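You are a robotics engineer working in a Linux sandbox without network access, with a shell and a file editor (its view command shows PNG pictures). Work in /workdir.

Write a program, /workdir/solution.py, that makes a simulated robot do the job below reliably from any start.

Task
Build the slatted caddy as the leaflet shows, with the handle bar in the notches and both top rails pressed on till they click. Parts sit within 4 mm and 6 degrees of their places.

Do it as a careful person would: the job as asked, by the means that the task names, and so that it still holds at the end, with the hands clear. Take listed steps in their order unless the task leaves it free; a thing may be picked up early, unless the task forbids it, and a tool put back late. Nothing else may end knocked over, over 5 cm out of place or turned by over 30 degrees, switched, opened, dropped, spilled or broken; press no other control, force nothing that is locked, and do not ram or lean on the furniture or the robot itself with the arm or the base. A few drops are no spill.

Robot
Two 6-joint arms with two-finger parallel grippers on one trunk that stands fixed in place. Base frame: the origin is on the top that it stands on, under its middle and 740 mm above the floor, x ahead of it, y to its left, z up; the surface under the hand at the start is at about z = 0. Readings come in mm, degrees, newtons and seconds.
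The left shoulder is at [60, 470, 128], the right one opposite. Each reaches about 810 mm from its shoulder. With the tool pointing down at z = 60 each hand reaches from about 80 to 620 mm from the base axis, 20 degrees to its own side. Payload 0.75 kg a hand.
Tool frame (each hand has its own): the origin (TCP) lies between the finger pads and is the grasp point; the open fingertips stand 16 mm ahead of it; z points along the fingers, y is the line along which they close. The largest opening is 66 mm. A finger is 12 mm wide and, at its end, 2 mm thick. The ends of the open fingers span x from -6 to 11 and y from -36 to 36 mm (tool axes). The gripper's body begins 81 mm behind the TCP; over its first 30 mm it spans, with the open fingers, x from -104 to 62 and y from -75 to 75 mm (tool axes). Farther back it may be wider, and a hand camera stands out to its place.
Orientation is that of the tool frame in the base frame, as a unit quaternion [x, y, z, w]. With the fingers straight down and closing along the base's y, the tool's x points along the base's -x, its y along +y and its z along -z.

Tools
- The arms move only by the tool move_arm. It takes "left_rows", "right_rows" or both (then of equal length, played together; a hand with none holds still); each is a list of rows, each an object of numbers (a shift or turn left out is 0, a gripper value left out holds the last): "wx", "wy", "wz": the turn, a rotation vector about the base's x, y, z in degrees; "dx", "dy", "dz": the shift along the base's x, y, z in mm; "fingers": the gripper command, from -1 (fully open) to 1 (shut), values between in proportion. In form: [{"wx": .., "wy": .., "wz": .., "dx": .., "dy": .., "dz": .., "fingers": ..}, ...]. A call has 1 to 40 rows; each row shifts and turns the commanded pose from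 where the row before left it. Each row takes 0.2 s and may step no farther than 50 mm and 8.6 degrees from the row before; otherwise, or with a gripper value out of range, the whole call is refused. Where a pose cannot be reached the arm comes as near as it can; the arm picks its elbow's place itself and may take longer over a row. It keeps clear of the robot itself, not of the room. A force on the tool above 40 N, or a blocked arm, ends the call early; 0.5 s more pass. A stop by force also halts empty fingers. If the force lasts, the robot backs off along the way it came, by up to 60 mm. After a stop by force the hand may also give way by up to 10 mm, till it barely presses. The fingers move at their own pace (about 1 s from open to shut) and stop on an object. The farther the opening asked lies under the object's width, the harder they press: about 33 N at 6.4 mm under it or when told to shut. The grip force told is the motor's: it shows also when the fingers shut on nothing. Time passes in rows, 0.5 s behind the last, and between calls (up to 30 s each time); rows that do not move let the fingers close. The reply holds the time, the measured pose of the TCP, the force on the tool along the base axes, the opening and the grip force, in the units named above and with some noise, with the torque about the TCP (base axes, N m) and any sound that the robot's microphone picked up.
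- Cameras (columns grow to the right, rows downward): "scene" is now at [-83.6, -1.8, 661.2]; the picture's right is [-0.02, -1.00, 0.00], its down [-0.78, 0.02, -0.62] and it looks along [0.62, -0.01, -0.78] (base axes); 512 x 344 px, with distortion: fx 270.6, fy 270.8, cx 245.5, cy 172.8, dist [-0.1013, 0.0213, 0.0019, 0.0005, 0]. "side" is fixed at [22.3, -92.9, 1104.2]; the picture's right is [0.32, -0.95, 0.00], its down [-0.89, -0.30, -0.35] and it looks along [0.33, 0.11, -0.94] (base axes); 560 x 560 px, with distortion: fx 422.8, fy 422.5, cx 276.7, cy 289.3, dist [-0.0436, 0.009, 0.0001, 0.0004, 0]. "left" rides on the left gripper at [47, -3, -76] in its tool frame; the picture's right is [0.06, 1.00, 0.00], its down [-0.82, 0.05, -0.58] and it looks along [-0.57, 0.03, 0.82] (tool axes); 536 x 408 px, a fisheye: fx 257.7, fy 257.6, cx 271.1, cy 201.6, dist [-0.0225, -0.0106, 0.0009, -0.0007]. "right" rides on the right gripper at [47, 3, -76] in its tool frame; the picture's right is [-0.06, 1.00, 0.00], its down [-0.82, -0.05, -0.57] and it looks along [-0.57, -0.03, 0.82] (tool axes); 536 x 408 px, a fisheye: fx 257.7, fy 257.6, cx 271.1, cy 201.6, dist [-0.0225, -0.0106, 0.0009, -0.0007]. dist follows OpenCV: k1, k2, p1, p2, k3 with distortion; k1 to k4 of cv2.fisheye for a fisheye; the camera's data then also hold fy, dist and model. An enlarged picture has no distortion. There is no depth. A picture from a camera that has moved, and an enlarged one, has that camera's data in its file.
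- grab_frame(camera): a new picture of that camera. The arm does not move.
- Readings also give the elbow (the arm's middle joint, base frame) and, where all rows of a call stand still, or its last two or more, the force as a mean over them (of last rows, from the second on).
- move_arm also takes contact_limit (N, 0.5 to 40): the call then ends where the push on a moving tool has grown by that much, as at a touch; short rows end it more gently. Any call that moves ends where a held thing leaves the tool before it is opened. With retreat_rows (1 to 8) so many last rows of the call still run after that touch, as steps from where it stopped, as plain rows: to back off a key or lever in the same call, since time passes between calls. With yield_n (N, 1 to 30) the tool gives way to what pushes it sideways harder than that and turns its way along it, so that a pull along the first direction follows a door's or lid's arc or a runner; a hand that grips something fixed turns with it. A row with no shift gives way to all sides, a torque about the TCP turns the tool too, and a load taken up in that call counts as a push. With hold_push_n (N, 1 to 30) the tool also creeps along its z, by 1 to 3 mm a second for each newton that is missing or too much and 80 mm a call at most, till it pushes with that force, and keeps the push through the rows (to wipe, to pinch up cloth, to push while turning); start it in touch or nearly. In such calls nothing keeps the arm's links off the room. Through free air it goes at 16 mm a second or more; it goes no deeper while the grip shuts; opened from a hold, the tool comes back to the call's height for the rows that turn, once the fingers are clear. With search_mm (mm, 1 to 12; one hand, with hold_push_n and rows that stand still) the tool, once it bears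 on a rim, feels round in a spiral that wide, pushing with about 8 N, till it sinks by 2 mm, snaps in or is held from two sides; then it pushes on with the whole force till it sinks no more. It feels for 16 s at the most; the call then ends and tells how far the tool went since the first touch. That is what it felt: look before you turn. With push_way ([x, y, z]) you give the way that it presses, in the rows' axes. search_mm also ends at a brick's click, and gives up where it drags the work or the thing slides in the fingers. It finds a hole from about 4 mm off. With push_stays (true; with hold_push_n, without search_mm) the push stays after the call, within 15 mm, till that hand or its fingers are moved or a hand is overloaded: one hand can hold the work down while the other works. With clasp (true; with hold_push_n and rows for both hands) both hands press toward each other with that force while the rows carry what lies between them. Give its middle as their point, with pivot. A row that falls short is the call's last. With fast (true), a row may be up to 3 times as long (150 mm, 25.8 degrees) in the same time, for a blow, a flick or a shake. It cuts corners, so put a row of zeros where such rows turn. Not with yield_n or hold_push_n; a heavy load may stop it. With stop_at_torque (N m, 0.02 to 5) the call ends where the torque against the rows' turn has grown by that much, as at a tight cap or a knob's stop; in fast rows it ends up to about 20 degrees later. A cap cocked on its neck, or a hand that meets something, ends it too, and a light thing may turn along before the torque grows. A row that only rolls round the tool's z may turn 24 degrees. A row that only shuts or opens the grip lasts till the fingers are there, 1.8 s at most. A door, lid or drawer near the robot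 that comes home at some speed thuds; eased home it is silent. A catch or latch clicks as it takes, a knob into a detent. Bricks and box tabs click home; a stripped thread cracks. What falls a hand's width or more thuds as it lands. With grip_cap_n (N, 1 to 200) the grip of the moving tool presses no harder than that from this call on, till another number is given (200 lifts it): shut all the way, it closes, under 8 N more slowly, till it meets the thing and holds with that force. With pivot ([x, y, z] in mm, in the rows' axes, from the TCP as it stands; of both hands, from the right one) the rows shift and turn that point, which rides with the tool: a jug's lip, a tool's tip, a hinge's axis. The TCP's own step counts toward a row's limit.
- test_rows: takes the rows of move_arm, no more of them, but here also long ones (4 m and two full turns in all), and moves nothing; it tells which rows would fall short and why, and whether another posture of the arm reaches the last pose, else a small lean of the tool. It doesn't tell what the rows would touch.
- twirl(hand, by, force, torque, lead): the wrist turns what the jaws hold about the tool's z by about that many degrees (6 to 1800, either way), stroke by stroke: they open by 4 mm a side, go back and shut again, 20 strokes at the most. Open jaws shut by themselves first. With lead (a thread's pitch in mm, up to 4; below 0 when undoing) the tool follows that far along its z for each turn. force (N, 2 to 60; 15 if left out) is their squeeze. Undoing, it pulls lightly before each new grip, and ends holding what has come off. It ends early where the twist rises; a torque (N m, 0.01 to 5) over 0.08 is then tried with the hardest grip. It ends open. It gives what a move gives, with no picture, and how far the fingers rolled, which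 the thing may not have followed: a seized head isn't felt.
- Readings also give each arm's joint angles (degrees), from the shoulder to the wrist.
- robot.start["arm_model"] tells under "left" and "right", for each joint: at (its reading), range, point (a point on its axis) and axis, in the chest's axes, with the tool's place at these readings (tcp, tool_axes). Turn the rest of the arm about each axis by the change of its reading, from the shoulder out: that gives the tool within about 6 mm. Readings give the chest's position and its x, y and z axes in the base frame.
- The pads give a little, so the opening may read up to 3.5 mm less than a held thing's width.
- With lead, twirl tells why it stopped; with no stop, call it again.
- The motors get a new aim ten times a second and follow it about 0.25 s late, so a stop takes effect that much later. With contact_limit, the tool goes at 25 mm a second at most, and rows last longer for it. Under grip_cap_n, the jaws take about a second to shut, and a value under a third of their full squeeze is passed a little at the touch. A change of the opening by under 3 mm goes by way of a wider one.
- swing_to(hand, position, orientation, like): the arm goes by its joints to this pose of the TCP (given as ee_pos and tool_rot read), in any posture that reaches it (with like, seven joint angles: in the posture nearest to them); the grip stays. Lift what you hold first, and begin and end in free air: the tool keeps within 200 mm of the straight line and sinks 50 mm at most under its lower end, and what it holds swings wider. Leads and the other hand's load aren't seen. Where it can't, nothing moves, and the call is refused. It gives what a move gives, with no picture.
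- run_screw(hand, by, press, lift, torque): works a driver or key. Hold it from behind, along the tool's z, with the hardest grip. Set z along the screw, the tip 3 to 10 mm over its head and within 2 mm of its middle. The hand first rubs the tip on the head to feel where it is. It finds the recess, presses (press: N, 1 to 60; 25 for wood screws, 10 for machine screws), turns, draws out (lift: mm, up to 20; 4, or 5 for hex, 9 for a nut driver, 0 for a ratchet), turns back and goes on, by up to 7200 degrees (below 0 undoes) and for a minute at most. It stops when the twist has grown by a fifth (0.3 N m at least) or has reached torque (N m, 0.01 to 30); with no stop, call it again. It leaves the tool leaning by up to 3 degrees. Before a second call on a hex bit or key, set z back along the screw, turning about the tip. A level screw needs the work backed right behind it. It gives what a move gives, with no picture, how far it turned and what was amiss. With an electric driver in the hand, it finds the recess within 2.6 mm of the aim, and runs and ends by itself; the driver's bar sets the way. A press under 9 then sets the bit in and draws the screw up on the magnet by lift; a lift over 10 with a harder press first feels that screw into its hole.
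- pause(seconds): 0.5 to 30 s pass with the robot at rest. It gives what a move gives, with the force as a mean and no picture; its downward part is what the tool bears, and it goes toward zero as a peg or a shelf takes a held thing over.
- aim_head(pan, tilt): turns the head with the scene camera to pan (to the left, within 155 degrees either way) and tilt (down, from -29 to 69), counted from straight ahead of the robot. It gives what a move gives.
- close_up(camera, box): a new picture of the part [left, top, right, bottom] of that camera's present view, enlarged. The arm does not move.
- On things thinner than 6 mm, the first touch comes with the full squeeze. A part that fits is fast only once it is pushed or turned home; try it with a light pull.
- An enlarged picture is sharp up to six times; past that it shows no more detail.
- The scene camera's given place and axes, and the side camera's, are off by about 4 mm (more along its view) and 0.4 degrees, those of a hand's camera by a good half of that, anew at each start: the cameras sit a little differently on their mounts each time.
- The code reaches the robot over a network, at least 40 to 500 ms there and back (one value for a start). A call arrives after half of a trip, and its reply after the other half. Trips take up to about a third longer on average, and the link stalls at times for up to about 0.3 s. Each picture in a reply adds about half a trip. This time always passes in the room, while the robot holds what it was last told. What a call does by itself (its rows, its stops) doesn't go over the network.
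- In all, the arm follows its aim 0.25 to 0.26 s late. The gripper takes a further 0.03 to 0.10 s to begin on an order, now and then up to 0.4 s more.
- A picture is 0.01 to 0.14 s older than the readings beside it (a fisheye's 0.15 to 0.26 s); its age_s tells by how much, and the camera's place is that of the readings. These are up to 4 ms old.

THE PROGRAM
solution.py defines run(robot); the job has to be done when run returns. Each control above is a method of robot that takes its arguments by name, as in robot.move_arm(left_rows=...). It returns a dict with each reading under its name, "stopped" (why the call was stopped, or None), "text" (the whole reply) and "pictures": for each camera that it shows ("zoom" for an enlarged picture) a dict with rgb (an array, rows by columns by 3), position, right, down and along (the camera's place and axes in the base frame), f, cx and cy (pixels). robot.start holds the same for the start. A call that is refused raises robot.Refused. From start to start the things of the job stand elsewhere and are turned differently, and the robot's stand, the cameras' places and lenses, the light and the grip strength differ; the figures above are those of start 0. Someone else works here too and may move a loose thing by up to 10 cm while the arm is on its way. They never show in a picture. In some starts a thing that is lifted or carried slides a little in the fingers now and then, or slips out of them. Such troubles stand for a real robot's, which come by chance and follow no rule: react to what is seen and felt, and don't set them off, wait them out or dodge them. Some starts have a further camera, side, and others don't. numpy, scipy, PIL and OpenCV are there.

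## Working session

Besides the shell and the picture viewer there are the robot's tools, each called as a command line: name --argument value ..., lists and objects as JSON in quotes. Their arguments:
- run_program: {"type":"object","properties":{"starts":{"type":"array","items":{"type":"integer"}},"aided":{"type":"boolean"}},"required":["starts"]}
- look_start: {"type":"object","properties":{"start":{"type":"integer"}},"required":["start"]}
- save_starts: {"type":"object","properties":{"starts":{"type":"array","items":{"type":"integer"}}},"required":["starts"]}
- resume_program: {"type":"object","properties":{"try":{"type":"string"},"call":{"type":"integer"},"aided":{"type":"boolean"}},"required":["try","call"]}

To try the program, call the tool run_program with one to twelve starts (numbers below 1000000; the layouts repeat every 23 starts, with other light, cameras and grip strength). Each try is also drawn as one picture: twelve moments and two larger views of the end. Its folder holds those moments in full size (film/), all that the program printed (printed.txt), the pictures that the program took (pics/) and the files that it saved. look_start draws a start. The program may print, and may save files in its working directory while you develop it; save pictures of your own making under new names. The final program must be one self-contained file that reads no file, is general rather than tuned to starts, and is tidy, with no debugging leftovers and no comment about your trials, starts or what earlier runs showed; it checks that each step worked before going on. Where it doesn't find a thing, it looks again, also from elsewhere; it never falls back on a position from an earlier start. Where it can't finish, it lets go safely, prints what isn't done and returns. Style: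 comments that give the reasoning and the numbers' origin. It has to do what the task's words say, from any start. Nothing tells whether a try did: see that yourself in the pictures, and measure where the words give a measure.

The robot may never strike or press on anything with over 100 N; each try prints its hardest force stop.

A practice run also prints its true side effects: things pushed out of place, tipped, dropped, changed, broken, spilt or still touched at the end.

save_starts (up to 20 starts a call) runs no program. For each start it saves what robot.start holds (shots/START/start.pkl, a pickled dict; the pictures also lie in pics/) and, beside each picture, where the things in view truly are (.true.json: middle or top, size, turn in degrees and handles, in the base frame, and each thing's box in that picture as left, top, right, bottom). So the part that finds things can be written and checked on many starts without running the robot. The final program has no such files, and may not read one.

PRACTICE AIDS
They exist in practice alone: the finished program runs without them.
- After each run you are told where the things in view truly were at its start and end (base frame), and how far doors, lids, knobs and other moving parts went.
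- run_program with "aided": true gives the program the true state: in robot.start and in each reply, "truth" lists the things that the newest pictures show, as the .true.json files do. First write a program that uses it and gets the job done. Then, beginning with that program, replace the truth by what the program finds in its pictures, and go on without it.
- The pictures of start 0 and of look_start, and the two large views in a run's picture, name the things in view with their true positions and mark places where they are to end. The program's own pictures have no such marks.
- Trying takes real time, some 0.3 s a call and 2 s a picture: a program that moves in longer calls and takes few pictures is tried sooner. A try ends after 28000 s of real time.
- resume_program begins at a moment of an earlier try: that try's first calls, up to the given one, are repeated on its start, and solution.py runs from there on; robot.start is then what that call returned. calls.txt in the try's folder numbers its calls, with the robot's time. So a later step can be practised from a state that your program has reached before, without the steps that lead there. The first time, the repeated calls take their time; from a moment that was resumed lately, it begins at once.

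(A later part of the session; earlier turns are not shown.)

```bash
cd /workdir; sed -n 420,780p dev/p4_job.py
```

```text
            if seat.part is part:
                debug("SEATED", part.kind, self.offset(part, seat.turned), support)  #D
                if self.offset(part, seat.turned)[2] < -2:  # a false match: it can't be that low
                    self.seat(part, seat, seat.turned)
                if seat.needs_click or not self.is_home(part, seat.turned):
                    seat.part = None

    def is_home(self, part, place):
        off = self.offset(part, place)
        return norm(off[:3]) < 3.5 and norm(off[3:]) < 3  # the task allows 4 mm and 6 degrees

    def hear(self, arm, sounds):
        """Notes a rail snapping on or popping off, which it does where the hand is. Only the
        sound tells: a rail that is upside down sits just as low without being fast."""
        for sound in re.findall("snap|pop", sounds) if self.base.known else ():
            hand = (inv(self.base.at()) @ arm.at())[:3, 3]
            seats = [seat for seat in self.seats if seat.kind == "top rail"]
            min(seats, key=lambda seat: norm(seat.place[:3, 3] - hand)).needs_click = sound == "pop"

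    def entered(self, part):
        """The open seat in whose grooves or on whose pegs the part is, and its pose there."""
        for seat, turn in product(self.open_seats(), symmetries(part.kind)):
            if seat.kind == part.kind and seat.step == self.open_seats()[0].step:
                off = self.offset(part, seat.place @ turn)
                if norm(off[:2]) < 6 and norm(off[3:]) < 12 and off[2] < seat.mouth - 5:
                    return seat, seat.place @ turn
        return None, None

    def seat(self, part, seat, place):
        part.put(self.base, place, SEATED)
        seat.part, seat.turned = part, place

    def lose(self, thing):
        thing.last_place, thing.last_up = thing.at()[:3, 3], thing.at()[:3, 2]
        thing.parent = thing.nominal = None
        for seat in self.seats:
            if seat.part is thing:
                seat.part = None

    # ---- choosing

    def open_seats(self):
        return [seat for seat in self.seats if seat.part is None]

    def built(self):
        return [seat.part for seat in self.seats if seat.part]

    def other(self, arm):
        return self.arms[arm is self.arms[0]]

    def spare(self, kind):
        """Parts of a kind that are not built in: first one in a hand, then those that lie
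        about, the uppermost first, and of those in a holder the nearest to the robot."""
        used = self.built()
        parts = [one for one in self.parts if one.kind == kind and one.known and one not in used]
        return sorted(parts, key=lambda one: (one.parent not in self.arms,
                                              one.parent in self.holders,
                                              -round(one.at()[2, 3] / 20), one.at()[0, 3]))

    def is_clear(self, arm, path, opening, skip=(), room=1.5):
        """Whether the hand can go through these poses, of which the last is the deepest."""
        path, tool = arm.joints(path), path[-1]
        if arm.clearance(path, opening, [*skip, *self.arms]).min() < room:
            return False
        # Near its own foot or the trunk, the robot has limits of its own.
        risky = norm(arm.wrist(tool)[:2]) < 300 or norm(tool[:2, 3]) < 190
        return not (risky and arm.refuses(path[-1]))

    def can_take(self, arm, part, grip):
        tool, opening = part.at() @ grip, open_for(width_in(part.shape, grip))
        # The last 4 mm are within the error of a fallen part's height, and are gone by feel.
        path = np.r_[raised(tool, [50, 20]), backed(tool, STAGES + 4)]
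        return self.is_clear(arm, path, opening, [part])

    def can_put(self, arm, part, grip, place):
        tool, opening = self.base.at() @ place @ grip, open_for(part.shape.size[1])
        return self.is_clear(arm, raised(tool, STAGES), opening, [part], 0)

    def ways_in(self, arm, kind, grip):
        """Cost, seat and the part's pose on the base, for each way to put in a part so gripped."""
        seats, ways = self.open_seats(), []
        for seat, turn in product(seats, symmetries(kind)):
            tool = self.base.at() @ seat.place @ turn @ grip
            if seat.step == seats[0].step and tool[2, 2] < -0.8:
                ways.append((effort(arm, tool, seat.mouth + APPROACH), seat, seat.place @ turn))
        return cheapest(ways)

    def usual_grips(self, arm, kind):
        """Cost and grip, and the part's pose on the base, for all that this arm can put in."""
        return cheapest((cost + more, turn @ grip, place) for (cost, grip), turn
                        in product(self.open_seats()[0].grips, symmetries(kind))
                        for more, _, place in self.ways_in(arm, kind, turn @ grip))

    def direct_pick(self, part):
        """The easiest arm and grip that take a part and put it in, or None."""
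        ways = cheapest((cost + effort(arm, part.at() @ grip, 55), arm, grip, place)
                        for arm in self.arms
                        for cost, grip, place in self.usual_grips(arm, part.kind))
        for _, arm, grip, place in ways:
            if self.can_take(arm, part, grip) and self.can_put(arm, part, grip, place):
                return arm, grip
        return None

    def second_grips(self, arm, part, passes=2):
        """Like usual_grips, and also grips (with no pose) from which it is passed on again."""
        ways = self.usual_grips(arm, part.kind)
        if passes:
            onward = self.second_grips(self.other(arm), part, passes - 1)
            for cost, grip in *end_grips(part.shape), *side_grips(part.shape, HORNS, [0]):
                ways.append((cost + PASSING + onward_cost(part.shape, grip, onward), grip, None))
        return cheapest(ways)

    def relay_pick(self, part):
        """The easiest arm and grip that take a part for the other hand to take over, or None."""
        onward = {arm: self.second_grips(self.other(arm), part) for arm in self.arms}
        ways, best, least = [], None, UNREACHABLE
        for (cost, grip), arm in product(any_grips(part.kind), self.arms):
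            tool = part.at() @ grip
            cost += (angle(tool[:3, 2], -Z) / 30) ** 2 + effort(arm, tool, 55)
            ways.append((cost, arm, grip))
        for cost, arm, grip in cheapest(ways):
            if onward[arm] and cost + onward[arm][0][0] < least and self.can_take(arm, part, grip):
                cost += onward_cost(part.shape, grip, onward[arm])
                if cost < least:
                    best, least = (arm, grip), cost
        return best

    def free_shifts(self, part):
        """Cost and shift over the table, for those that take a part into nothing else. The more
        room a hand finds at the end, the cheaper."""
        ways = on_table(0, 0, heading(part.at()) + np.arange(0, 360, 30))[:, :3, 0]
        shifts = ways[:, None] * np.arange(0, 121, 10)[:, None]
        points, room = moved(part.at(), fill(part.shape.boxes, 10, 1)) + shifts[:, :, None], np.inf
        for owner, frame, shape in self.world.bodies():
            if owner not in (part, *self.arms):
                room = np.minimum(room, distance(moved(inv(frame), points), shape.boxes).min(-1))
        free = np.logical_and.accumulate(room > np.minimum(room[:, :1], 0) - 1.5, axis=1)
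        shifts = shifts[:, 3::2][free[:, 3::2]]
        best = np.full(len(shifts), -20.0)
        grips = [grip for _, grip in side_grips(part.shape, (-40, 0, 40), [0])
                 if len(shifts) and (part.at() @ grip)[2, 2] < -0.6]
        for arm, grip in product(self.arms, grips):
            q = arm.joints(pose(shifts) @ part.at() @ grip)
            opening = open_for(width_in(part.shape, grip))
            room = arm.clearance(q, opening, [part, *self.arms], floor=False)
            best = np.maximum(best, np.where(joint_room(q) > 12, room, -20))
        return cheapest(zip(norm(shifts) / 15 + 14 - best.clip(None, 14), shifts))

    def touches(self, part, shift):
        """Cost, arm, tool pose and depth of press with which shut fingers can slide a part: from
        behind it, or else by friction on its upper face, which works badly on a slope."""
        frame, ways = part.at(), []

        def surface(way):
            own = way @ frame[:3, :3]
            depth = entry(200 * own, -own[None], part.shape.hull[None])[0]
            return frame[:3, 3] + way * (200 - depth)

        spots = [(3 + 40 * (1 - np.abs(frame[2, 1:3]).max()), surface(Z), 5)]
        if abs(sin(2 * (heading(frame) - bearing(shift)))) < 0.1:
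            spots.append((0, surface(-unit(shift)) - 14 * unit(shift) - 3 * Z, 0))
        for (cost, spot, press), arm, yaw, tilt in product(
                spots, self.arms, range(0, 360, 30), (0, -25, 25)):
            tool = backed(pose(spot, yaw * Z) @ DOWN @ about(Y, tilt), FINGERTIP)
            cost += abs(tilt) / 20 + max(effort(arm, one, 50) for one in (tool, pose(shift) @ tool))
            ways.append((cost, arm, tool, press))
        return cheapest(ways)

    def nudging(self, part):
        """The best arm, tool pose, depth of press and shift that slide a part, or None. A way
        that has been tried from this very place did not work."""
        tried = [shift for place, shift in self.nudges if norm(place - part.at()[:3, 3]) < 12]
        shifts = [way for way in self.free_shifts(part)
                  if all(angle(unit(way[1]), unit(old)) > 40 for old in tried)]
        ways = cheapest((cost + more, *touch, shift) for cost, shift in shifts[:25]
                        for more, *touch in self.touches(part, shift))
        for _, arm, tool, press, shift in ways[:400]:
            path = pose(np.outer((1, 0.5), shift)) @ tool
            if (self.is_clear(arm, np.r_[raised(path[:1], 50), path], 0, [part], 0)
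                    and self.is_clear(arm, backed(tool, STAGES), 0, [part] * bool(press), 0)):
                return arm, tool, press, shift
        return None

    def meeting(self, part, grips):
        """A pose in the air at which the left and the right hand can have these grips, or None.
        Both point down and inwards alike. Beyond the caddy is best, in case the part falls."""
        left, right = grips[self.arms[0]], grips[self.arms[1]]
        up, side = -unit(left[:3, 2] + right[:3, 2]), unit(right[:3, 2] - left[:3, 2])
        centred = np.eye(4)
        centred[:3, :3] = np.cross(side, up), side, up
        centred = centred @ pose(-(left[:3, 3] + right[:3, 3]) / 2)
        ways = []
        for x, z, yaw in product((270, 320, 370), (200, 250), (0, -20, 20)):
            frame = pose((x, 0, z), yaw * Z) @ centred
            ways.append((z / 50 - x / 100 + abs(yaw) / 20
                         + sum(effort(arm, frame @ grips[arm], 70) for arm in self.arms), frame))
        for _, frame in cheapest(ways):
            if all(self.is_clear(arm, backed(frame @ grips[arm], STAGES), 66,
                                 [] if arm.load else [part], 20) for arm in self.arms):
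                return frame
        return None

    def awkwardness(self, frames):
        """For each pose of the base, the cost of reaching all seats that are still open."""
        total, taken = 0, []
        for seat in self.open_seats():
            part = next((one for one in self.spare(seat.kind) if one not in taken), None)
            if part is None:
                continue
            taken.append(part)
            best = np.full(len(frames), UNREACHABLE)
            for arm, (cost, grip) in product(self.arms, seat.grips):
                cost += min(2 * PASSING, *(effort(arm, part.at() @ turn @ grip, 55)
                                             for turn in symmetries(seat.kind)))
                tools = raised(seat.place @ symmetries(seat.kind)[:2] @ grip, seat.mouth + APPROACH)
                wrists = moved(frames, arm.wrist(tools) + arm.shoulder) - arm.shoulder
                costs = strain(wrists) + crowding(moved(frames, tools[:, :3, 3]))
                best = np.minimum(best, cost + costs.min(1))
            total = total + np.minimum(best, 40)
        return total

    def base_room(self, frames):
        """The room round the base's plate in each of these poses."""
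        plate = self.base.shape.boxes[0]
        rim = fill([box(plate[:, 0], plate[:, 1], (10, 10))], 12)
        rim = rim[(np.abs(rim) == plate[1]).any(1)]
        points, room = moved(frames, rim), np.full(frames.shape[:-2], 50.0)
        for owner, frame, shape in self.world.bodies():
            if owner not in (*self.arms, *self.world.group(self.base)):
                gaps = distance(moved(inv(frame), points), shape.hull[None])
                room = np.minimum(room, gaps.min(-1))
        return room

    def better_place(self, gain):
        """A step (see change) that slides the base to where the cost of reaching it is so much
        lower, or None."""
        now = self.base.at()
        limit = self.awkwardness(now[None])[0] - gain
        if limit < 0:
            return None
        shifts = grid(np.arange(-180, 97, 12), np.arange(-144, 145, 12), np.arange(-90, 91, 7.5))
        steps = np.insert(shifts, [2, 2, 2], 0, axis=1)
        cost = (self.awkwardness(changed(now, steps))
                + norm(shifts[:, :2]) / 50 + np.abs(shifts[:, 2]) / 20)
        order = np.argsort(cost)
        order = order[cost[order] < limit]
        shares = np.linspace(0.1, 1, 10)[:, None]
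        wanted = np.minimum(self.base_room(now) - 1 + 10 * shares[:, 0], 12)
        for first in range(0, len(order), 200):
            some = steps[order[first:first + 200]]
            some = some[self.base_room(changed(now, some)) >= wanted[-1]]
            for step in some:
                if (self.base_room(changed(now, shares * step)) >= wanted).all():
                    return step
        return None

    def handholds(self):
        """Cost, thing, tool pose on the base and width of the grips that can drag the caddy."""
        for (sx, sy), yaw in product(CORNERS, range(0, 360, 90)):
            yield 0, self.base, pose((sx * POST_X, sy * POST_Y, 75), yaw * Z) @ DOWN, POST
        for seat in self.seats:
            for (cost, grip), turn in product(seat.grips, symmetries(seat.kind)[:2]):
                if seat.part and cost < 1.2:
                    yield 2 + cost, seat.part, seat.place @ turn @ grip, seat.part.shape.size[1]

    def sliding(self, step):
        """The arm, thing, grip and width that take the base farthest along a step, and the
        base's pose there; or None."""
        frames, ways = changed(self.base.at(), np.linspace(0, 1, 9)[:, None] * step), []
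        for arm, (cost, thing, grip, width) in product(self.arms, self.handholds()):
            costs = effort(arm, frames @ grip, 70)
            count = np.argmax(np.r_[costs, UNREACHABLE] >= UNREACHABLE)
            if count > 2 and not arm.load:
                cost += costs[:count].mean() - 3 * count
                ways.append((cost, arm, thing, grip, width, count - 1))
        for _, arm, thing, grip, width, last in cheapest(ways):
            if all(self.is_clear(arm, raised(frames[k] @ grip, STAGES), open_for(width),
                                 self.world.group(self.base) if k else [thing])
                   for k in (0, last // 2, last)):
                return arm, thing, grip, width, frames[last]
        return None

    # ---- handling

    def park(self, arm):
        if not arm.parked:
            arm.travel(PARK)
            arm.swing(PARK)

    def take_turn(self, arm):
        """Only one arm works at a time."""
        self.park(self.other(arm))
        self.calibrate(arm)

    def close_on(self, arm, thing, grip, width):
        """Comes up to a thing along the fingers, looking twice, and shuts them on it."""
        # The last look is from where the fingertips are just short of the thing.
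        lengths = np.arange(60, 0, -2)
        fingers = moved(backed(grip, lengths), fill(finger_shape(0).boxes, 6))
        short = lengths[np.argmax(distance(fingers, thing.shape.boxes).min(1) < 8)] + 2
        arm.fingers(open_for(width))
        arm.travel(arm.joints(backed(thing.at() @ grip, short + 35)))
        self.see(arm, thing)
        arm.go(backed(thing.at() @ grip, short))
        self.see(arm, thing)
        tool = thing.at() @ grip
        arm.settle(backed(tool, short), 1.0, frame=tool)
        if arm.follow(arm.line(backed(tool, 1), 5), contact_limit=10):
            if norm(change(arm.at(), tool)[:3]) > 4:
                raise Trouble(f"the fingers met something on their way to the {thing.kind}")
        else:
            arm.settle(tool, 1.2, frame=tool)
        debug("grip miss", change(pose(), inv(tool) @ arm.at()), arm.force)  #D
        arm.fingers(0)
        debug("opening", arm.opening, arm.force)  #D
        if not width - 4.5 < arm.opening < width + 2:  # the pads give by up to 3.5 mm
            raise Trouble(f"the fingers missed the {thing.kind}")

    def take(self, arm, part, grip):
        self.close_on(arm, part, grip, width_in(part.shape, grip))
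        # The pads centre the part and square it up; its place along them stays.
        off = change(inv(grip), inv(arm.at()) @ part.at())
        part.put(arm, changed(inv(grip), off * (1, 0, 1, 0, 1, 0)), IN_HAND)

    def pick(self, part, arm, grip):
        self.take_turn(arm)
        self.take(arm, part, grip)
        seat, place = self.entered(part)
        if seat and self.lower(arm, seat, place):
            if not seat.needs_click:
                return self.release(arm, seat, place)
            # Down on its pegs and pressed with a fresh grip, yet silent: it is upside down.
            part.put(arm, part.local() @ about(X, 180), IN_HAND)
        heights = np.arange(65, 170, 13)
        room = arm.clearance(arm.joints(raised(arm.at(), heights)), arm.opening)
        self.withdraw(arm, heights[np.argmax(np.minimum(room, 15))])
        self.check_grip(arm)
        self.feel(part, [self.hand_picture(arm)])
        debug("in hand", change(inv(grip), part.local()), arm.opening)  #D

    def pass_on(self, giver):
        """Passes the held part to the other hand."""
        part, taker = giver.load, self.other(giver)
        for _, grip, place in self.second_grips(taker, part):
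            if fit_together(part.shape, inv(part.local()), grip) and (
                    place is None or self.can_put(taker, part, grip, place)):
                frame = self.meeting(part, {giver: inv(part.local()), taker: grip})
                if frame is not None:
                    break
        else:
            raise Trouble(f"the {part.kind} can't be put in as it is held")
        debug("PASS", part.kind, giver.side, inv(part.local())[:3, 2:].T.ravel(), grip[:3, 2:].T.ravel(), frame[:3, 3])  #D
        if taker not in self.calibrated:
            self.take_turn(taker)
        self.take_turn(giver)
        giver.travel(giver.joints(frame @ inv(part.local())))
        self.check_grip(giver)
        self.feel(part, [self.hand_picture(giver), self.scene_picture([part])])
        # If it has slid on the way, the passing is planned anew.
        if fit_together(part.shape, inv(part.local()), grip):
            opening = open_for(giver.opening)
```

```bash
cd /workdir; sed -n 780,1070p dev/p4_job.py; cat dev/wrap.py; cat dev/build.py
```

```text
            opening = open_for(giver.opening)
            self.take(taker, part, grip)
            giver.fingers(opening)
            self.withdraw(giver, 70, backed)
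            self.park(giver)
            self.check_grip(taker)
            self.feel(part, [self.hand_picture(taker)])
            debug("in hand", change(inv(grip), part.local()), taker.opening)  #D

    def nudge(self, part, arm, tool, press, shift):
        """Slides a fallen part that no hand can grip to where there is more room."""
        debug("NUDGE", shift, arm.side, tool[:3, 2:].T.ravel(), press)  #D
        touch = inv(part.at()) @ tool
        self.nudges.append((part.at()[:3, 3], shift))
        self.take_turn(arm)
        arm.fingers(0)
        arm.travel(arm.joints(backed(tool, 50)))
        self.see(arm, part)
        tool = part.at() @ touch
        arm.go(backed(tool, 20))
        arm.follow(arm.line(raised(tool, -press), 4), pressing=True, contact_limit=12)
        debug("touch", arm.force, change(tool, arm.at()))  #D
        arm.follow(arm.line(pose(shift) @ raised(tool, -press), 5), pressing=True, contact_limit=15)
        debug("slid", arm.force, change(tool, arm.at()))  #D
        self.withdraw(arm, 50)
        self.lose(part)
        part.last_place += shift
        self.back_off()
        self.survey()

    def set_down(self, arm):
        """Lays the held part on a free spot of the table, well away from its edges."""
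        part = arm.load
        spots = grid(np.arange(120, 520, 30), np.arange(-480, 481, 30), [20])
        spots = spots[np.abs(norm(spots - arm.shoulder) - 390) < 80]
        room = np.minimum(spots - TABLE[0], TABLE[1] - spots)[:, :2].min(1)
        for owner, frame, shape in self.world.bodies():
            if owner not in (*self.arms, part):
                room = np.minimum(room, distance(moved(inv(frame), spots), shape.hull[None]))
        spot = spots[room.argmax()]
        tool = pose(spot, bearing(spot - arm.shoulder) * Z) @ DOWN
        self.take_turn(arm)
        arm.travel(arm.joints(raised(tool, 190)))
        arm.follow(arm.line(tool, 5), pressing=True, contact_limit=6)
        arm.fingers(66)
        self.lose(part)
        self.withdraw(arm, 120)

    def withdraw(self, arm, length, way=raised):
        """Straight up or back as far as the arm gets, and slowly while it is among things."""
        lengths = np.r_[0, 3, 7, 12, 18, np.arange(26, length, 12)]
        path = arm.joints(way(arm.at(), np.r_[lengths[lengths < length], length]))
        path = path[joint_room(path) > 0]
        stopped = arm.follow(path, pressing=True) if len(path) else None
        if arm.load and arm.force[2] < -7:  # a part weighs under 1 N, the caddy some 10
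            arm.follow(path[::-1], pressing=True)
            arm.fingers(open_for(arm.opening))
            self.lose(arm.load)
            raise Trouble("the caddy came up with the part")
        if stopped:
            raise Trouble(f"the {arm.side} arm was held up ({stopped})")

    def slide_base(self, arm, thing, grip, width, goal):
        """Drags the caddy. It twists in the grip, so the head watches how it follows."""
        debug("slide", change(self.base.at(), goal), arm.side, thing.kind, grip[:3, 3])  #D
        self.slides += 1
        self.take_turn(arm)
        self.close_on(arm, thing, inv(thing.at()) @ self.base.at() @ grip, width)
        for _ in range(8):
            start, before = self.base.at(), arm.at()
            left = change(start @ grip, goal @ grip)
            size = max(norm(left[:2]) / 70, abs(left[5]) / 25)  # in steps between two looks
            debug("left", left, arm.force)  #D
            if size < 0.1:
                break
            ahead = changed(start, change(start, goal) * (1, 1, 0, 0, 0, 1) / max(size, 1))
            aim = changed(arm.tool(arm.goal), change(arm.tool(arm.q), before))
            stopped = arm.follow(arm.line(ahead @ inv(start) @ aim, 8), pressing=True)
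            guess = arm.at() @ inv(before) @ start
            self.base.put(None, on_table(*guess[:2, 3], heading(guess)), DRAGGED)
            caddy = self.world.group(self.base)
            if self.world.fit(self.scene_picture(caddy), caddy, SURE) < SURE or stopped:
                break
        arm.fingers(open_for(width + 12))
        self.withdraw(arm, 100)
        self.base.loosen(SHOVED)
        self.see(arm, self.base)

    def offset(self, part, place):
        """Of a part from its place on the base: along, across and up; roll, pitch and yaw."""
        upright = pose(place[:3, 3], heading(place) * Z)
        return change(pose(), inv(self.base.at() @ upright) @ part.at() @ inv(place) @ upright)

    def gap(self, part, place):
        """How far the part's higher end is above its place."""
        off = self.offset(part, place)
        return off[2] + abs(part.shape.size[0] / 2 * sin(off[4]))

    def holding(self, part, place, height):
        """The tool's pose that holds the part so high over its place."""
        return self.base.at() @ raised(place, height) @ inv(part.local())

    def enter(self, arm, seat, place, sway):
        """Lines the held part up just over its seat, and feels for the way in."""
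        part, hover = arm.load, seat.mouth + 5
        foot = (part.local() @ inv(place) @ raised(place, -part.shape.size[2] / 2))[:3, 3]
        arm.go(self.holding(part, place, hover), pace=6)
        for _ in range(3):
            self.watch(arm)
            off = self.offset(part, place)
            arm.settle(self.holding(part, place, hover), 0.6, foot)
            debug("hover", off, self.offset(part, place), change(part.nominal, part.local()))  #D
            if norm(off[:2]) < 3 and norm(off[3:]) < 2:  # so small a correction is sure
                break
        # The arm is a spring: 9 mm beyond the mouth, a part that is held up is pressed with
        # some 6 N, and the hand has come 2 to 5 mm of the way.
        arm.wriggle(self.offset(part, place)[2] - seat.mouth + 1, 8, foot, sway)
        debug("pushed", self.offset(part, place), arm.force)  #D
        # 12 mm deep it shows whether both ends are in: one that is held up tilts the part.
        self.sink(arm, place, max(seat.mouth - 12, 4))
        self.watch(arm)
        debug("entered?", self.offset(part, place), change(part.nominal, part.local()))  #D
        return self.gap(part, place) < seat.mouth - 6

    def sink(self, arm, place, height):
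        """Goes on down till the held part is at this height or bears on something. Friction
        may hold the arm several mm short of its aim."""
        for _ in range(3):
            rest = self.offset(arm.load, place)[2] - height
            if rest > 1.5 and arm.force[2] < 4:
                arm.shift(-min(rest + 2, 7), 2.5)

    def lower(self, arm, seat, place):
        """Takes a part that has entered the rest of the way, levelling it first."""
        part = arm.load
        start = self.offset(part, place)[2]
        heights = np.linspace(start, -2, int(max(start, 0) / 4) + 2)
        path = arm.joints(self.holding(part, place, heights))
        stopped = arm.follow(path, pressing=True, contact_limit=12)
        if not stopped:
            self.sink(arm, place, 0)
        debug("down", self.offset(part, place), arm.force, stopped)  #D
        if part.kind == "top rail" and self.gap(part, place) < 6:
            for force in CLICK_FORCES:
                arm.push(force, 30)
                debug("pressed", self.offset(part, place), arm.force)  #D
                arm.follow(arm.line(raised(arm.at(), -1), 4), pressing=True)  # takes the push off
                if not seat.needs_click:
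                    return True
        return self.gap(part, place) < 4

    def insert(self, arm, seat, place):
        part = arm.load
        self.take_turn(arm)
        arm.travel(arm.joints(self.holding(part, place, seat.mouth + APPROACH)))
        self.watch(arm)
        debug("above", self.offset(part, place), "mouth", seat.mouth)  #D
        for sway in 3, 4, 5, 5, 6:
            if self.enter(arm, seat, place, sway) and self.lower(arm, seat, place):
                break
            self.withdraw(arm, max(seat.mouth + 10 - self.offset(part, place)[2], 8))
        else:
            raise Trouble(f"the {part.kind} does not go in")
        self.release(arm, seat, place)

    def release(self, arm, seat, place):
        """Lets go of a part that is down, and checks that it sits in its place."""
        part = arm.load
        self.check_grip(arm)
        arm.fingers(open_for(part.shape.size[1]))
        self.seat(part, seat, place)
        self.withdraw(arm, max(60, 150 - arm.at()[2, 3]))
        self.base.loosen(NUDGED)
        pictures = self.hand_picture(arm), self.scene_picture([self.base])
        for picture in pictures:
            self.world.fit(picture, [one for one in self.world.group(self.base) if one is not part])
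        self.inspect(part, pictures, LIKELY)
        if seat.part is None:
            amiss = "has not clicked" if seat.needs_click else "is not in its place"
            raise Trouble(f"the {part.kind} {amiss}")

    def advance(self):
        """Takes the next step: picks a part up, passes it on or puts it in."""
        kind = self.open_seats()[0].kind
        parts = self.spare(kind)
        if not self.base.known or not parts:
            raise Trouble(f"can't see the {kind if self.base.known else 'base'}")
        # Once the work has begun, the base is only slid if a seat is all but out of reach.
        begun = self.built() or any(arm.load for arm in self.arms)
        step = self.better_place(20 if begun else 5) if self.slides < 3 else None
        way = step is not None and self.sliding(step)
        if way:
            return self.slide_base(*way)
        for arm in self.arms:
            if arm.load is parts[0]:
                grip = inv(arm.load.local())
                for _, seat, place in self.ways_in(arm, kind, grip):
                    if self.can_put(arm, arm.load, grip, place):
                        debug("PLAN put", kind, arm.side, seat.place[:3, 3], arm.joints(self.base.at() @ place @ grip))  #D
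                        return self.insert(arm, seat, place)
                return self.pass_on(arm)
            if arm.load:
                return self.set_down(arm)
        # A part that lies about is cleared away first, even if it takes both hands. One on
        # the base must not be walled in; elsewhere, taking the others may make room round it.
        strays = [part for part in parts if part.parent not in self.holders]
        inside = [part for part in strays if distance(
            (inv(self.base.at()) @ part.at())[:3, 3], self.base.shape.hull[None]) < 0]
        picks = (self.direct_pick, self.pick), (self.relay_pick, self.pick)
        nudges = [(self.nudging, self.nudge)]
        stored = parts[len(strays):]
        for some, means in (strays, picks), (inside, nudges), (stored, picks), (strays, nudges):
            for (plan, act), part in product(means, some):
                way = plan(part)
                if way:
                    debug("PLAN pick", kind, way[0].side, way[1][:3, 3], way[1][:3, 2], (part.at() @ way[1])[:3, 2])  #D
                    return act(part, *way)
        for part in strays:
            self.lose(part)  # it may have been misjudged
        raise Trouble(f"no hand can take the {kind} to its place")

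    def back_off(self):
        """Takes both hands out of the way; a part that is still held comes along."""
        for arm in self.arms:
            if arm.load and arm.opening < 5:
                self.lose(arm.load)
        for arm in sorted(self.arms, key=lambda one: one.load is not None):
            if not arm.parked:
                arm.goal, arm.trim = arm.q, arm.trim.clip(-0.7, 0.7)
                if not arm.load:
                    arm.fingers(open_for(arm.opening))
                    self.withdraw(arm, 45, backed)
                self.withdraw(arm, max(190 - arm.at()[2, 3], 0))
                arm.swing(arm.q)  # a sudden stop leaves the command unknown
                self.park(arm)

    def empty_hands(self):
        for arm in self.arms:
            if arm.load:
                self.set_down(arm)
                self.park(arm)

    def add_part(self):
        """A part should take no more than three slides of the base, a pick and three passes."""
        count = len(self.open_seats())
        for _ in range(9):
            checkpoint(self)  #D
            self.advance()
            if len(self.open_seats()) < count:
                return
        raise Trouble(f"the {self.open_seats()[0].kind} gets no nearer to its place")

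    def build(self):
        """After a setback it looks round and goes on; after several it lays down what it holds,
        to start afresh with that part. The last look round checks the finished caddy."""
        setbacks, fewest, afresh = 0, len(self.seats), False
        while setbacks < 9:
            try:
                self.back_off()
                if afresh:
                    self.empty_hands()
                self.survey()
                if not self.open_seats():
                    return print("The caddy is built.")
                while self.open_seats():
                    self.add_part()
                    if len(self.open_seats()) < fewest:
                        setbacks, fewest = 0, len(self.open_seats())
            except (Trouble, self.robot.Refused) as trouble:
                print(f"Setback: {trouble}.")
                debug("TROUBLE", trouble)  #D
                checkpoint(self)  #D
                setbacks += 1
                afresh = setbacks % 3 == 0 or isinstance(trouble, Fumble)
        self.give_up()

    def give_up(self):
        for step in self.back_off, self.empty_hands:
            try:
                step()
            except (Trouble, self.robot.Refused) as trouble:
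                print(f"While clearing the hands: {trouble}.")
        missing = ", ".join(seat.kind for seat in self.open_seats())
        print(f"Not done. Not in place: {missing}." if missing else "Not done: the last check.")


def run(robot):
    builder = Builder(robot)
    for arm in builder.arms:
        arm.swing(PARK)
    builder.build()

# ======================= development harness =======================
import pickle, os, io, time, traceback, json, sys
np.set_printoptions(precision=1, suppress=True, linewidth=250)
_S = dict(calls=0, fits=0, t=0, log=None, pic=None)
def debug(*a):
    print(f"[{_S['calls']} {_S['t']:.0f}s]", *a, file=_S['log'], flush=True)
class _Pick(pickle.Pickler):
    def persistent_id(self, o):
        if isinstance(o, Shape): return 'shape:' + next(k for k, v in SHAPES.items() if v is o)
        if isinstance(o, _Robot): return 'robot'
        if isinstance(o, Picture): return None
    def reducer_override(self, o):
        if isinstance(o, type) and o.__name__ in ('Builder', 'World', 'Arm', 'Thing', 'Seat'): return (eval, (f'__import__("builtins")._ns["{o.__name__}"]',))
        return NotImplemented
def _load(f, robot=None, ns=None):
    import builtins; builtins._ns = ns or globals()
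    class U(pickle.Unpickler):
        def persistent_load(self, k): return robot if k == 'robot' else builtins._ns['SHAPES'][k[6:]]
    return U(open(f, 'rb')).load()
def checkpoint(b):
    _Pick(open(f"ck{_S['calls']}.pkl", 'wb')).dump(b); debug('checkpoint')
class _Robot:
    def __init__(s, r): s._r = r; s.start = r.start; s.Refused = r.Refused
    def __getattr__(s, name):
        def call(**k):
            if time.time() - _S['t0'] > LIMIT: raise SystemError('real time limit')
            D = _S.get('drop')
            if D and name == 'move_arm' and D[0] + '_rows' in k:
                key = D[0] + '_rows'; rows = k[key]; i = max(int((D[1] - _S['t']) / 0.2), 0)
                if 'fingers' in rows[0]: _S['drop'] = None
                elif i < len(rows) - 2:
                    _S['drop'] = None; rows = [dict(r) for r in rows[:i + 4]]; rows[i]['fingers'] = max(1 - (D[2] + 5) / 33, -1)
                    _S['calls'] += 2; s._r.move_arm(**{key: rows}); o = s._r.move_arm(**{key: [{'fingers': 1}]}); o['stopped'] = 'induced drop'; _S['t'] = o['time']; debug('INDUCED', _S['t'] - D[3], o[D[0] + '_ee_pos']); return o
            _S['calls'] += 1; o = getattr(s._r, name)(**k); _S['t'] = o.get('time', _S['t'])
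            extra = [l for l in o['text'].split('\n') if not l.startswith(('left_', 'right_', 'time', 'chest', 'head pan', 'left joints', 'right joints'))]
            if extra and name not in ('close_up', 'test_rows'): debug('TEXT', name, extra)
            if name == 'test_rows' and 'every row' not in o['text']: debug('test', o['text'][:150])
            if 'truth' in o: _S['truth'] = o.pop('truth')
            return o
        return call
_pinit = Picture.__init__
def _init(s, data, camera):
    _pinit(s, data, camera); s.meta = {k: v for k, v in data.items() if k != 'rgb'}; s.meta['call'] = _S['calls']
Picture.__init__ = _init
_fit = World.fit
def _logfit(w, picture, things, *a, **k):
    _S['fits'] += 1; n = _S['fits']
    _Pick(open(f"fits/{n}.pkl", 'wb')).dump((w, picture.meta, picture.camera, things))
    b = inv(picture.camera.at()) @ things[0].at(); s = _fit(w, picture, things, *a, **k); c = change(b, inv(picture.camera.at()) @ things[0].at())
    debug(f"   fit{n} {picture.camera.parent.side if picture.camera.parent else 'scene'} {things[0].kind}x{len(things)} {s:.2f} d={norm(c[:3]):.1f}/{norm(c[3:]):.1f}"); return s
World.fit = _logfit
_follow = Arm.follow
def _logfollow(a, path, *x, **k):
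    q0, aim0, t0 = a.q.copy(), a.solve(a.command), _S['t']; r = _follow(a, path, *x, **k)
    _S['mv'].write(json.dumps(dict(call=_S['calls'], side=a.side, n=len(path), dt=_S['t'] - t0, q0=q0.tolist(), aim0=aim0.tolist(), want=np.array(path[-1]).tolist(), q=a.q.tolist(), aim=a.solve(a.command).tolist(), f=a.force.tolist(), stop=r, fn=sys._getframe(1).f_code.co_name)) + '\n'); _S['mv'].flush(); return r
Arm.follow = _logfollow
Thing.last_place = None; Builder.slides = 3; Builder.nudges = []
_take = Builder.take; _rng = []
def _droptake(b, arm, part, grip):
    first = part.parent not in b.arms; _take(b, arm, part, grip)
    if not _rng: _rng.append(np.random.default_rng(int(abs(arm.q[0]) * 1e4) + _S['calls']))
    if first and not getattr(part, 'dropped', 0) and _rng[0].random() < DROPS:
        part.dropped = 1; _S['drop'] = (arm.side, _S['t'] + _rng[0].uniform(1.0, 10), arm.opening, _S['t'])
Builder.take = _droptake
_ff = Builder.find_fallen
def _logff(b, part, least):
    _Pick(open(f"ff{_S['calls']}.pkl", 'wb')).dump((b, part)); _ff(b, part, least)
    debug('TRUTH', [(t['name'], t['centre'], t.get('yaw')) for t in _S.get('truth', []) if t['name'].split()[-1] == part.kind.split()[-1] and part.last_place is not None and norm(np.array(t['centre'][:2]) - (part.at()[:2, 3] if part.known else part.last_place[:2])) < (30 if part.known else 150)])
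Builder.find_fallen = _logff
_run = run
def run(robot):
    os.makedirs('fits', exist_ok=True); _S['log'] = open('dbg.txt', 'w'); _S['mv'] = open('mv.txt', 'w'); r = _Robot(robot); t0 = _S['t0'] = time.time()
    try:
        if RESUME:
            assert robot.start['time'] > 1, 'resume build used on a fresh start'
            ck = RESUME[min(RESUME, key=lambda t: abs(t - robot.start['time']))]; print(ck[-22:])
            _S['calls'] = int(ck.split('ck')[-1][:-4]); _load(ck, r).build()
        else: _run(r)
    except Exception:
        debug(traceback.format_exc()); print(traceback.format_exc()[-200:])
    print('real %.0fs cpu %.0fs' % (time.time() - t0, time.process_time()))
_add = Builder.add_part
def _shoveadd(b):
    # dev only: the robot itself drags the caddy to a bad place, then forgets that it did
    if SHOVE and not _S.get('shoved'):
        if 'at' not in _S: _S['rg'] = np.random.default_rng(int(abs(b.arms[0].q[0]) * 1e4) + int(b.base.at()[0, 3] * 100)); _S['at'] = _S['rg'].integers(1, 11)
        if len(b.built()) >= _S['at']:
            _S['shoved'] = 1; now = b.base.at(); best = None
            for k in range(150):
                a = _S['rg'].uniform(0, 6.283); r = _S['rg'].uniform(70, 125); step = np.array([r * np.cos(a), r * np.sin(a), 0, 0, 0, _S['rg'].uniform(-20, 20)])
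                if (b.base_room(changed(now, np.linspace(.2, 1, 6)[:, None] * step)) >= min(b.base_room(now) - 1, 5)).all():
                    c = b.awkwardness(changed(now, step)[None])[0]
                    if best is None or c > best[0]: best = c, step
            way = best and b.sliding(best[1]); debug('SHOVE', len(b.built()), best, b.awkwardness(now[None]), bool(way))
            if way:
                b.slide_base(*way); b.back_off(); b.base.put(None, now, SHOVED); checkpoint(b); raise Trouble('shoved')
    _add(b)
Builder.add_part = _shoveadd
_adv = Builder.advance
def _flipadv(b):
    # dev only: believe that a rail lies upside down, so that the robot really turns it the wrong way up
    if FLIP and b.open_seats()[0].kind == 'top rail' and not _S.get('flipped'):
        which = int(abs(b.base.at()[0, 3]) * 1000) % 2
        if len(b.open_seats()) <= 1 + which and b.spare('top rail'):
            _S['flipped'] = 1; p = b.spare('top rail')[0]; p.nominal = p.nominal @ about(X, 180); debug('FLIPPED belief')
    _adv(b)
Builder.advance = _flipadv
_build = Builder.build
def _endbuild(b):
    _build(b); b.robot.grab_frame(camera='scene')
    print('rails', [(t['centre'][2], t['tilt']) for t in _S.get('truth', []) if 'rail' in t['name']], [s.needs_click for s in b.seats[-2:]])
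Builder.build = _endbuild
import glob, sys, os, re
src=''.join(open(f).read() for f in sorted(glob.glob('/workdir/dev/p[0-9]_*.py')))
if sys.argv[1:]==['final']: src=''.join(l for l in src.splitlines(True) if not l.rstrip().endswith('#D'))
else:
    R={}
    for a in sys.argv[1:]:
        d,c=a.split('/'); c=c[2:-4]
        t=re.search(r'^\[%s (\d+)s\]'%c, open('/workdir/runs/%s/dbg.txt'%d).read(), re.M).group(1)
        R[int(t)]='/workdir/runs/'+a
    src+=open('/workdir/dev/wrap.py').read()+'LIMIT=%s\n'%os.environ.get('LIMIT',1800)+'SHOVE=%s; DROPS=%s\n'%(os.environ.get('SHOVE',0),os.environ.get('DROPS',0))+'FLIP=%s\n'%os.environ.get('FLIP',0)+'RESUME=%r\n'%R
compile(src,'s','exec'); open('/workdir/solution.py','w').write(src)
```

```bash
cd /workdir; cat dev/p3_arm.py
```

```text
# ----------------------------------------------------------------------------------- moving

class Trouble(Exception):
    """A step did not work out; the builder looks round and tries again."""


class Fumble(Trouble):
    """A held part can't be used, and has to be laid down first."""


def camera_pose(data):
    axes = Rotation.from_matrix(np.array([data["right"], data["down"], data["along"]]).T)
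    return pose(data["position"], axes.as_rotvec(degrees=True))


def row(step):
    return dict(zip(("dx", "dy", "dz", "wx", "wy", "wz"), step.tolist()))


def levers(q):
    """Gravity's lever on each joint, in link lengths."""
    upper, fore = sin(q[..., 1] + 11), sin(q[..., 1] + q[..., 2])
    none = np.zeros_like(fore)
    return np.stack([none, upper + fore, fore, none, sin(q[..., [1, 2, 4]].sum(-1)), none], -1)


def sag(q):
    """How far gravity holds each joint off its aim, from commands compared with readings."""
    upper, fore = sin(q[..., 1] + 11), sin(q[..., 1] + q[..., 2])
    return np.multiply.outer(upper, [0, 1.16, 0, 0, 0, 0]) + np.multiply.outer(
        fore, [0, 0.73, 0.55, 0, 0, 0])


def friction(q):
    """How far each joint stops short of its aim. It grows with the joint's load."""
    return 0.44 * np.abs(sag(q)) + [0.18, 0, 0, 0.03, 0.03, 0]


UNMODELLED = np.array([0.8, 0.8, 0.8, 0.2, 0.2, 0.2])  # what joint offsets don't explain
PARK = np.array([-25.0, -25, 105, 0, 100, 0])  # high and turned outwards: it hides no part


class Arm(Chain):
    """One arm: where it truly is, and moves that make up for its soft, sticky joints.

    q is the joints' reading and goal the reading that is wanted. The command is ahead of the
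    goal by the sag, by lead (friction, the way each joint last went) and by a learnt trim.
    """

    def __init__(self, robot, world, side, hear):
        super().__init__(side)
        self.robot, self.world, self.side, self.hear = robot, world, side, hear
        # The task tells of 2 to 6 degrees at the hand; pictures put nearly all at the wrist.
        self.offsets = world.add_errors([0.5, 0.5, 0.5, 2.5, 2.5, 2.5])
        self.give = world.add_errors([0, 0.4, 0.4, 0, 0.5, 0])
        self.rest = world.add_errors(UNMODELLED)
        self.q = None
        self.read(robot.start)
        self.camera = Thing(world, "camera")
        mount = inv(self.tool(self.q)) @ camera_pose(robot.start["pictures"][side])
        self.camera.put(self, mount, [2, 2, 2, 0.25, 0.25, 0.25])
        self.command = self.tool(self.q)
        self.goal, self.lead, self.trim = self.q, np.zeros(6), np.zeros(6)
        self.known = True
        world.arms.append(self)

    def read(self, reply):
        """Takes in a reply's readings. The unmodelled error changes over some 15 cm."""
        self.opening = reply[self.side + "_opening"]
        self.force = np.array(reply.get(self.side + "_mean force", reply[self.side + "_force"]))
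        turn = Rotation.from_quat(reply[self.side + "_tool_rot"]).as_rotvec(degrees=True)
        reading = pose(reply[self.side + "_ee_pos"], turn)
        if self.q is not None:
            step = change(self.tool(self.q), reading)
            keep = np.exp(-norm(step[:3]) / 150 - norm(step[3:]) / 60)
            self.world.forget(self.rest, UNMODELLED, keep)
        self.q = self.solve(reading)
        for sounds in re.findall("heard:.*", reply["text"]):
            self.hear(self, sounds)

    def misread(self, q, state):
        return state[..., self.offsets] + state[..., self.give] * (levers(q) - levers(PARK))

    def at(self, state=None):
        """The tool's true pose."""
        state = self.world.state if state is None else state
        return changed(self.tool(self.q + self.misread(self.q, state)), state[..., self.rest])

    def joints(self, tool):
        """The reading at which the tool truly has this pose."""
        q = self.solve(changed(tool, -self.world.state[self.rest]))
        return q - self.misread(q, self.world.state)

    def bodies(self, state=None):
        upper, fore, _ = self.links(self.q)
        tool, foot = self.at(state), pose(self.shoulder * (1, 1, 0))
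        return [(None, foot, PEDESTAL), (self, upper, UPPER_ARM), (self, fore, FOREARM),
                (self, tool, WRIST), (self, tool, finger_shape(self.opening))]

    @property
    def load(self):
        return next(iter(self.world.on(self)), None)

    @property
    def parked(self):
        return np.abs(self.q - PARK).max() < 2

    def clearance(self, q, opening, skip=(), floor=True):
        """For each reading q, the room that would be left round the arm and its load."""
        _, fore, tool = self.links(q + self.misread(q, self.world.state))
        parts = [(tool, fill(finger_shape(opening).boxes, 14), 0), (tool, fill(WRIST.boxes, 25), 5),
                 (fore, fill(FOREARM.boxes, 45), 10)]
        if self.load and self.load not in skip:
            parts.append((tool @ self.load.local(), fill(self.load.shape.boxes, 14), 0))
        points = np.concatenate([moved(frame, cloud) for frame, cloud, _ in parts], -2)
        margin = np.concatenate([np.full(len(cloud), extra) for _, cloud, extra in parts])
        # Fingertips may come close to the table.
        room = np.minimum(points[..., 2] + (3 if floor else 20), 40)
        for owner, frame, shape in self.world.bodies():
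            if owner is None or owner not in (self, self.load, *skip):
                local = moved(inv(frame), points)
                near = distance(local, shape.hull[None]) < room
                room[near] = np.minimum(room[near], distance(local[near], shape.boxes))
        return (room - margin).min(-1)

    def rows(self, poses):
        """Rows from the present command through the poses, within a row's limits."""
        rows, last = [], self.command
        for one in poses:
            step, last = change(last, one), one
            count = 1 + int(max(norm(step[:3]) / 49, norm(step[3:]) / 8.4))
            rows += count * [row(step / count)]
        return rows

    def send(self, rows, **options):
        reply = self.robot.move_arm(**{self.side + "_rows": rows}, **options)
        self.read(reply)
        return reply["stopped"]

    def follow(self, path, pressing=False, **options):
        """Moves the goal through the path of readings. Returns why it was stopped, or None.
        When pressing, the arm may touch something, so nothing is learnt from where it ends."""
        aims, last = [], self.goal
        for q in path:
            moving = np.abs(q - last) > 0.05
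            self.lead = np.where(moving, friction(q) * np.sign(q - last), self.lead)
            last = np.where(moving, q, last)
            aims.append(q + self.lead + self.trim - sag(q))
        if not pressing:
            # The motors' aims are only renewed once the command is 1 mm or 0.6 degrees away.
            # A last flick of the roll joint renews them without moving the TCP.
            aims.insert(-1, aims[-1] + (0, 0, 0, 0, 0, 1.4))
        poses = self.tool(aims)
        rows = self.rows(poses) + 2 * [{"dz": 0.0}]  # two still rows let the wrist settle
        passed, self.command, self.goal = np.r_[self.command[None], poses], poses[-1], path[-1]
        for first in range(0, len(rows), 40):
            stopped = self.send(rows[first:first + 40], **options)
            if stopped:
                self.resume(passed, stopped)
                return stopped
        if not pressing:
            self.trim, self.goal = self.trim + self.goal - self.q, self.q
        return None

    def resume(self, passed, stopped):
        """After a stop the command is the measured pose, or the nearest one on the rows' line."""
        self.command = self.tool(self.q)
        if "row's line" in stopped:
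            line = np.array([changed(a, share * change(a, b)) for a, b in zip(passed, passed[1:])
                             for share in np.linspace(0, 1, 12)])
            self.command = line[norm(line[:, :3, 3] - self.command[:3, 3]).argmin()]
        self.goal = self.q
        self.lead = self.solve(self.command) - self.q - self.trim + sag(self.q)

    def swing(self, q):
        """A move with an absolute command, which clears any error in keeping count of the rows."""
        self.command = self.tool(q - sag(q))
        self.read(self.robot.swing_to(
            hand=self.side, position=self.command[:3, 3].tolist(), like=np.insert(q, 2, 0).tolist(),
            orientation=Rotation.from_matrix(self.command[:3, :3]).as_quat().tolist()))
        self.goal, self.lead, self.trim = self.q, q - self.q, np.zeros(6)

    def line(self, tool, pace):
        """Readings along the straight way from the goal to a true pose, pace mm a row."""
        start, end = self.tool(self.goal), self.tool(self.joints(tool))
        step = change(start, end)
        count = int(max(norm(step[:3]), 4 * norm(step[3:])) / pace) + 1
        path = self.solve(changed(start, np.outer(np.arange(1, count + 1) / count, step)))
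        if joint_room(path).min() < 0:
            raise Trouble(f"the {self.side} arm can't reach so far")
        return path

    def glide(self, path):
        """Follows a path through free air. Sag and friction leave a joint up to 1.5 degrees
        off; at 3 it has met something, or count of the command has been lost."""
        stopped = self.follow(path)
        if stopped or np.abs(self.trim).max() > 3:
            raise Trouble(f"the {self.side} arm was held up ({stopped})")

    def go(self, tool, pace=12):
        self.glide(self.line(tool, pace))

    def route(self, q, rise, fall, up, out):
        """Readings from the goal to q, and how many mm along the way each is: straight up by
        rise, over in joint space, bent by up at the shoulder and out at the wrist, and straight
        down by fall. A degree of turn counts as 5 mm."""
        first, last = (self.solve(raised(self.tool(end), np.arange(0, height + 1, 15)))
                       for end, height in [(self.goal, rise), (q, fall)])
        shares = np.linspace(0, 1, 33)[1:-1]
        bend = np.outer(sin(180 * shares), [0, -up, up - out, 0, out, 0])
        path = np.r_[first, first[-1] + np.outer(shares, last[-1] - first[-1]) + bend, last[::-1]]
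        tools = self.tool(path)
        steps = np.array([change(a, b) for a, b in zip(tools, tools[1:])])
        return path, np.r_[0, np.cumsum(np.maximum(norm(steps[:, :3]), 5 * norm(steps[:, 3:])))]

    def travel(self, q):
        """A long move by the plainest route that keeps 20 mm from all things, or else by the
        freest. A rise of 75 mm takes a part that was just picked up over the caddy."""
        bends = [(0, 0), (4, 4), (8, 10), (20, 8), (16, 20), (35, 10), (45, 25)]
        best, lacking = None, np.inf
        for ends, bend in product([(0, 0), (75, 0), (0, 60), (75, 60)], bends):
            path, along = self.route(q, *ends, *bend)
            room = self.clearance(path, self.opening)
            # Where the ends themselves are tight, the way need be no freer near them.
            wanted = np.minimum(room[0] + along / 6, room[-1] + (along[-1] - along) / 6)
            lack = (np.minimum(wanted, 22) - room).max()
            passable = all(spare.min() > min(spare[0], spare[-1], 3) - 4
                           for spare in (room, joint_room(path)))
            if passable and lack < lacking - 2:
                best, lacking = (path, along), lack
                chosen = ends, bend  #D
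            if lacking <= 2:
                break
        if best is None:
            raise Trouble(f"the {self.side} arm finds no free way")
        debug("route", chosen, lacking) if lacking > 5 or sum(chosen[0]) else None  #D
        path, along = best
        count = 3 + int(along[-1] / 24)
        eased = along[-1] * (1 - np.cos(np.pi * np.arange(1, count + 1) / count)) / 2
        self.glide(np.stack([np.interp(eased, along, joint) for joint in path.T], -1))

    def by_wrist(self, point, moves, frame):
        """Steps of the wrist's joints that move a point of the tool frame by dx, dy and a yaw in
        a frame's axes. The big joints stick and jump by a millimetre or two; the wrist runs
        freely."""
        now, *turned = inv(frame) @ self.tool(self.q + np.eye(7, 6, -1)[[0, 4, 5, 6]]) @ pose(point)
        slopes = np.array([change(now, one)[[0, 1, 5]] for one in turned])
        return moves @ inv(slopes) @ np.eye(6)[3:]

    def settle(self, tool, within, point=(0, 0, 0), frame=np.eye(4)):
        """Brings a point of the tool frame to where this tool pose has it, within so many mm
        across a frame's z. The wrist does the last bit, which tilts the tool by under a degree."""
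        for attempt in range(4):
            off = change(*inv(frame) @ self.tool([self.q, self.joints(tool)]) @ pose(point))
            far = abs(off[2]) > 2 or norm(off[:2]) > 2 + within or norm(off[3:5]) > 1
            if far and attempt < 2:
                step = self.joints(tool) - self.q
                step[:3] *= np.abs(step[:3]) > 0.1
            elif norm(off[:2]) > within or abs(off[5]) > within / 2:
                step = self.by_wrist(point, off[[0, 1, 5]], frame).clip(-1.5, 1.5)
            else:
                return
            self.follow([self.q + step])

    def lifted(self, heights):
        """The goals that lie so far straight above the present one."""
        goal = self.tool(self.goal + self.misread(self.goal, self.world.state))
        return self.joints(raised(changed(goal, self.world.state[self.rest]), heights))

    def shift(self, height, pace):
        """Moves the goal up or down, whatever the tool touches."""
        count = int(abs(height) / pace) + 1
        return self.follow(self.lifted(np.linspace(0, height, count + 1)[1:]), pressing=True)

    def wriggle(self, drop, sink, point, sway):
        """Goes down by drop, and then by sink while a point of the tool frame swings round
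        three times in a growing ellipse, up to sway across the fingers and half that along."""
        shares = np.r_[np.zeros(3), np.linspace(0, 1, 22)[1:], 1, 1]
        heights = -np.r_[np.linspace(0, drop, 4)[1:], drop + sink * shares[3:]]
        size = sway * shares * np.r_[np.ones(24), 0.5, 0]
        across = unit(self.at()[:3, 1] * (1, 1, 0))
        moves = (np.outer(size * sin(1080 * shares + 90), across)
                 + np.outer(size * sin(1080 * shares) / 2, np.cross(Z, across)))
        self.follow(self.lifted(heights) + self.by_wrist(point, moves, pose()), pressing=True)

    def push(self, force, depth):
        """Presses down till it takes this force, or by depth at most. The arm gives by 0.4 to
        1.4 mm a newton, so that no step overshoots by much."""
        while self.force[2] < force and depth > 0:
            step = min(np.clip(0.5 * (force - self.force[2]), 3, 6), depth)
            depth -= step
            if self.shift(-step, 2.5):
                break

    def fingers(self, opening):
        self.send([{"fingers": float(np.clip(1 - opening / 33, -1, 1))}])

    def refuses(self, q):
        """Whether the robot's own check (reach, and keeping clear of itself) fails at reading q."""
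        above = self.solve(raised(self.tool(q), 100))
        last, rows = self.command, []
        for one in self.tool(np.r_[np.linspace(self.q, PARK, 4), np.linspace(PARK, above, 5), [q]]):
            step, last = change(last, one), one
            rows.append(row(step))
        text = self.robot.test_rows(**{self.side + "_rows": rows})["text"]
        short = re.search(rf"short: row [\d, ]*\b{len(rows)}\b", text)
        return bool(short) and "other arm" not in text  # that one will have made way
```

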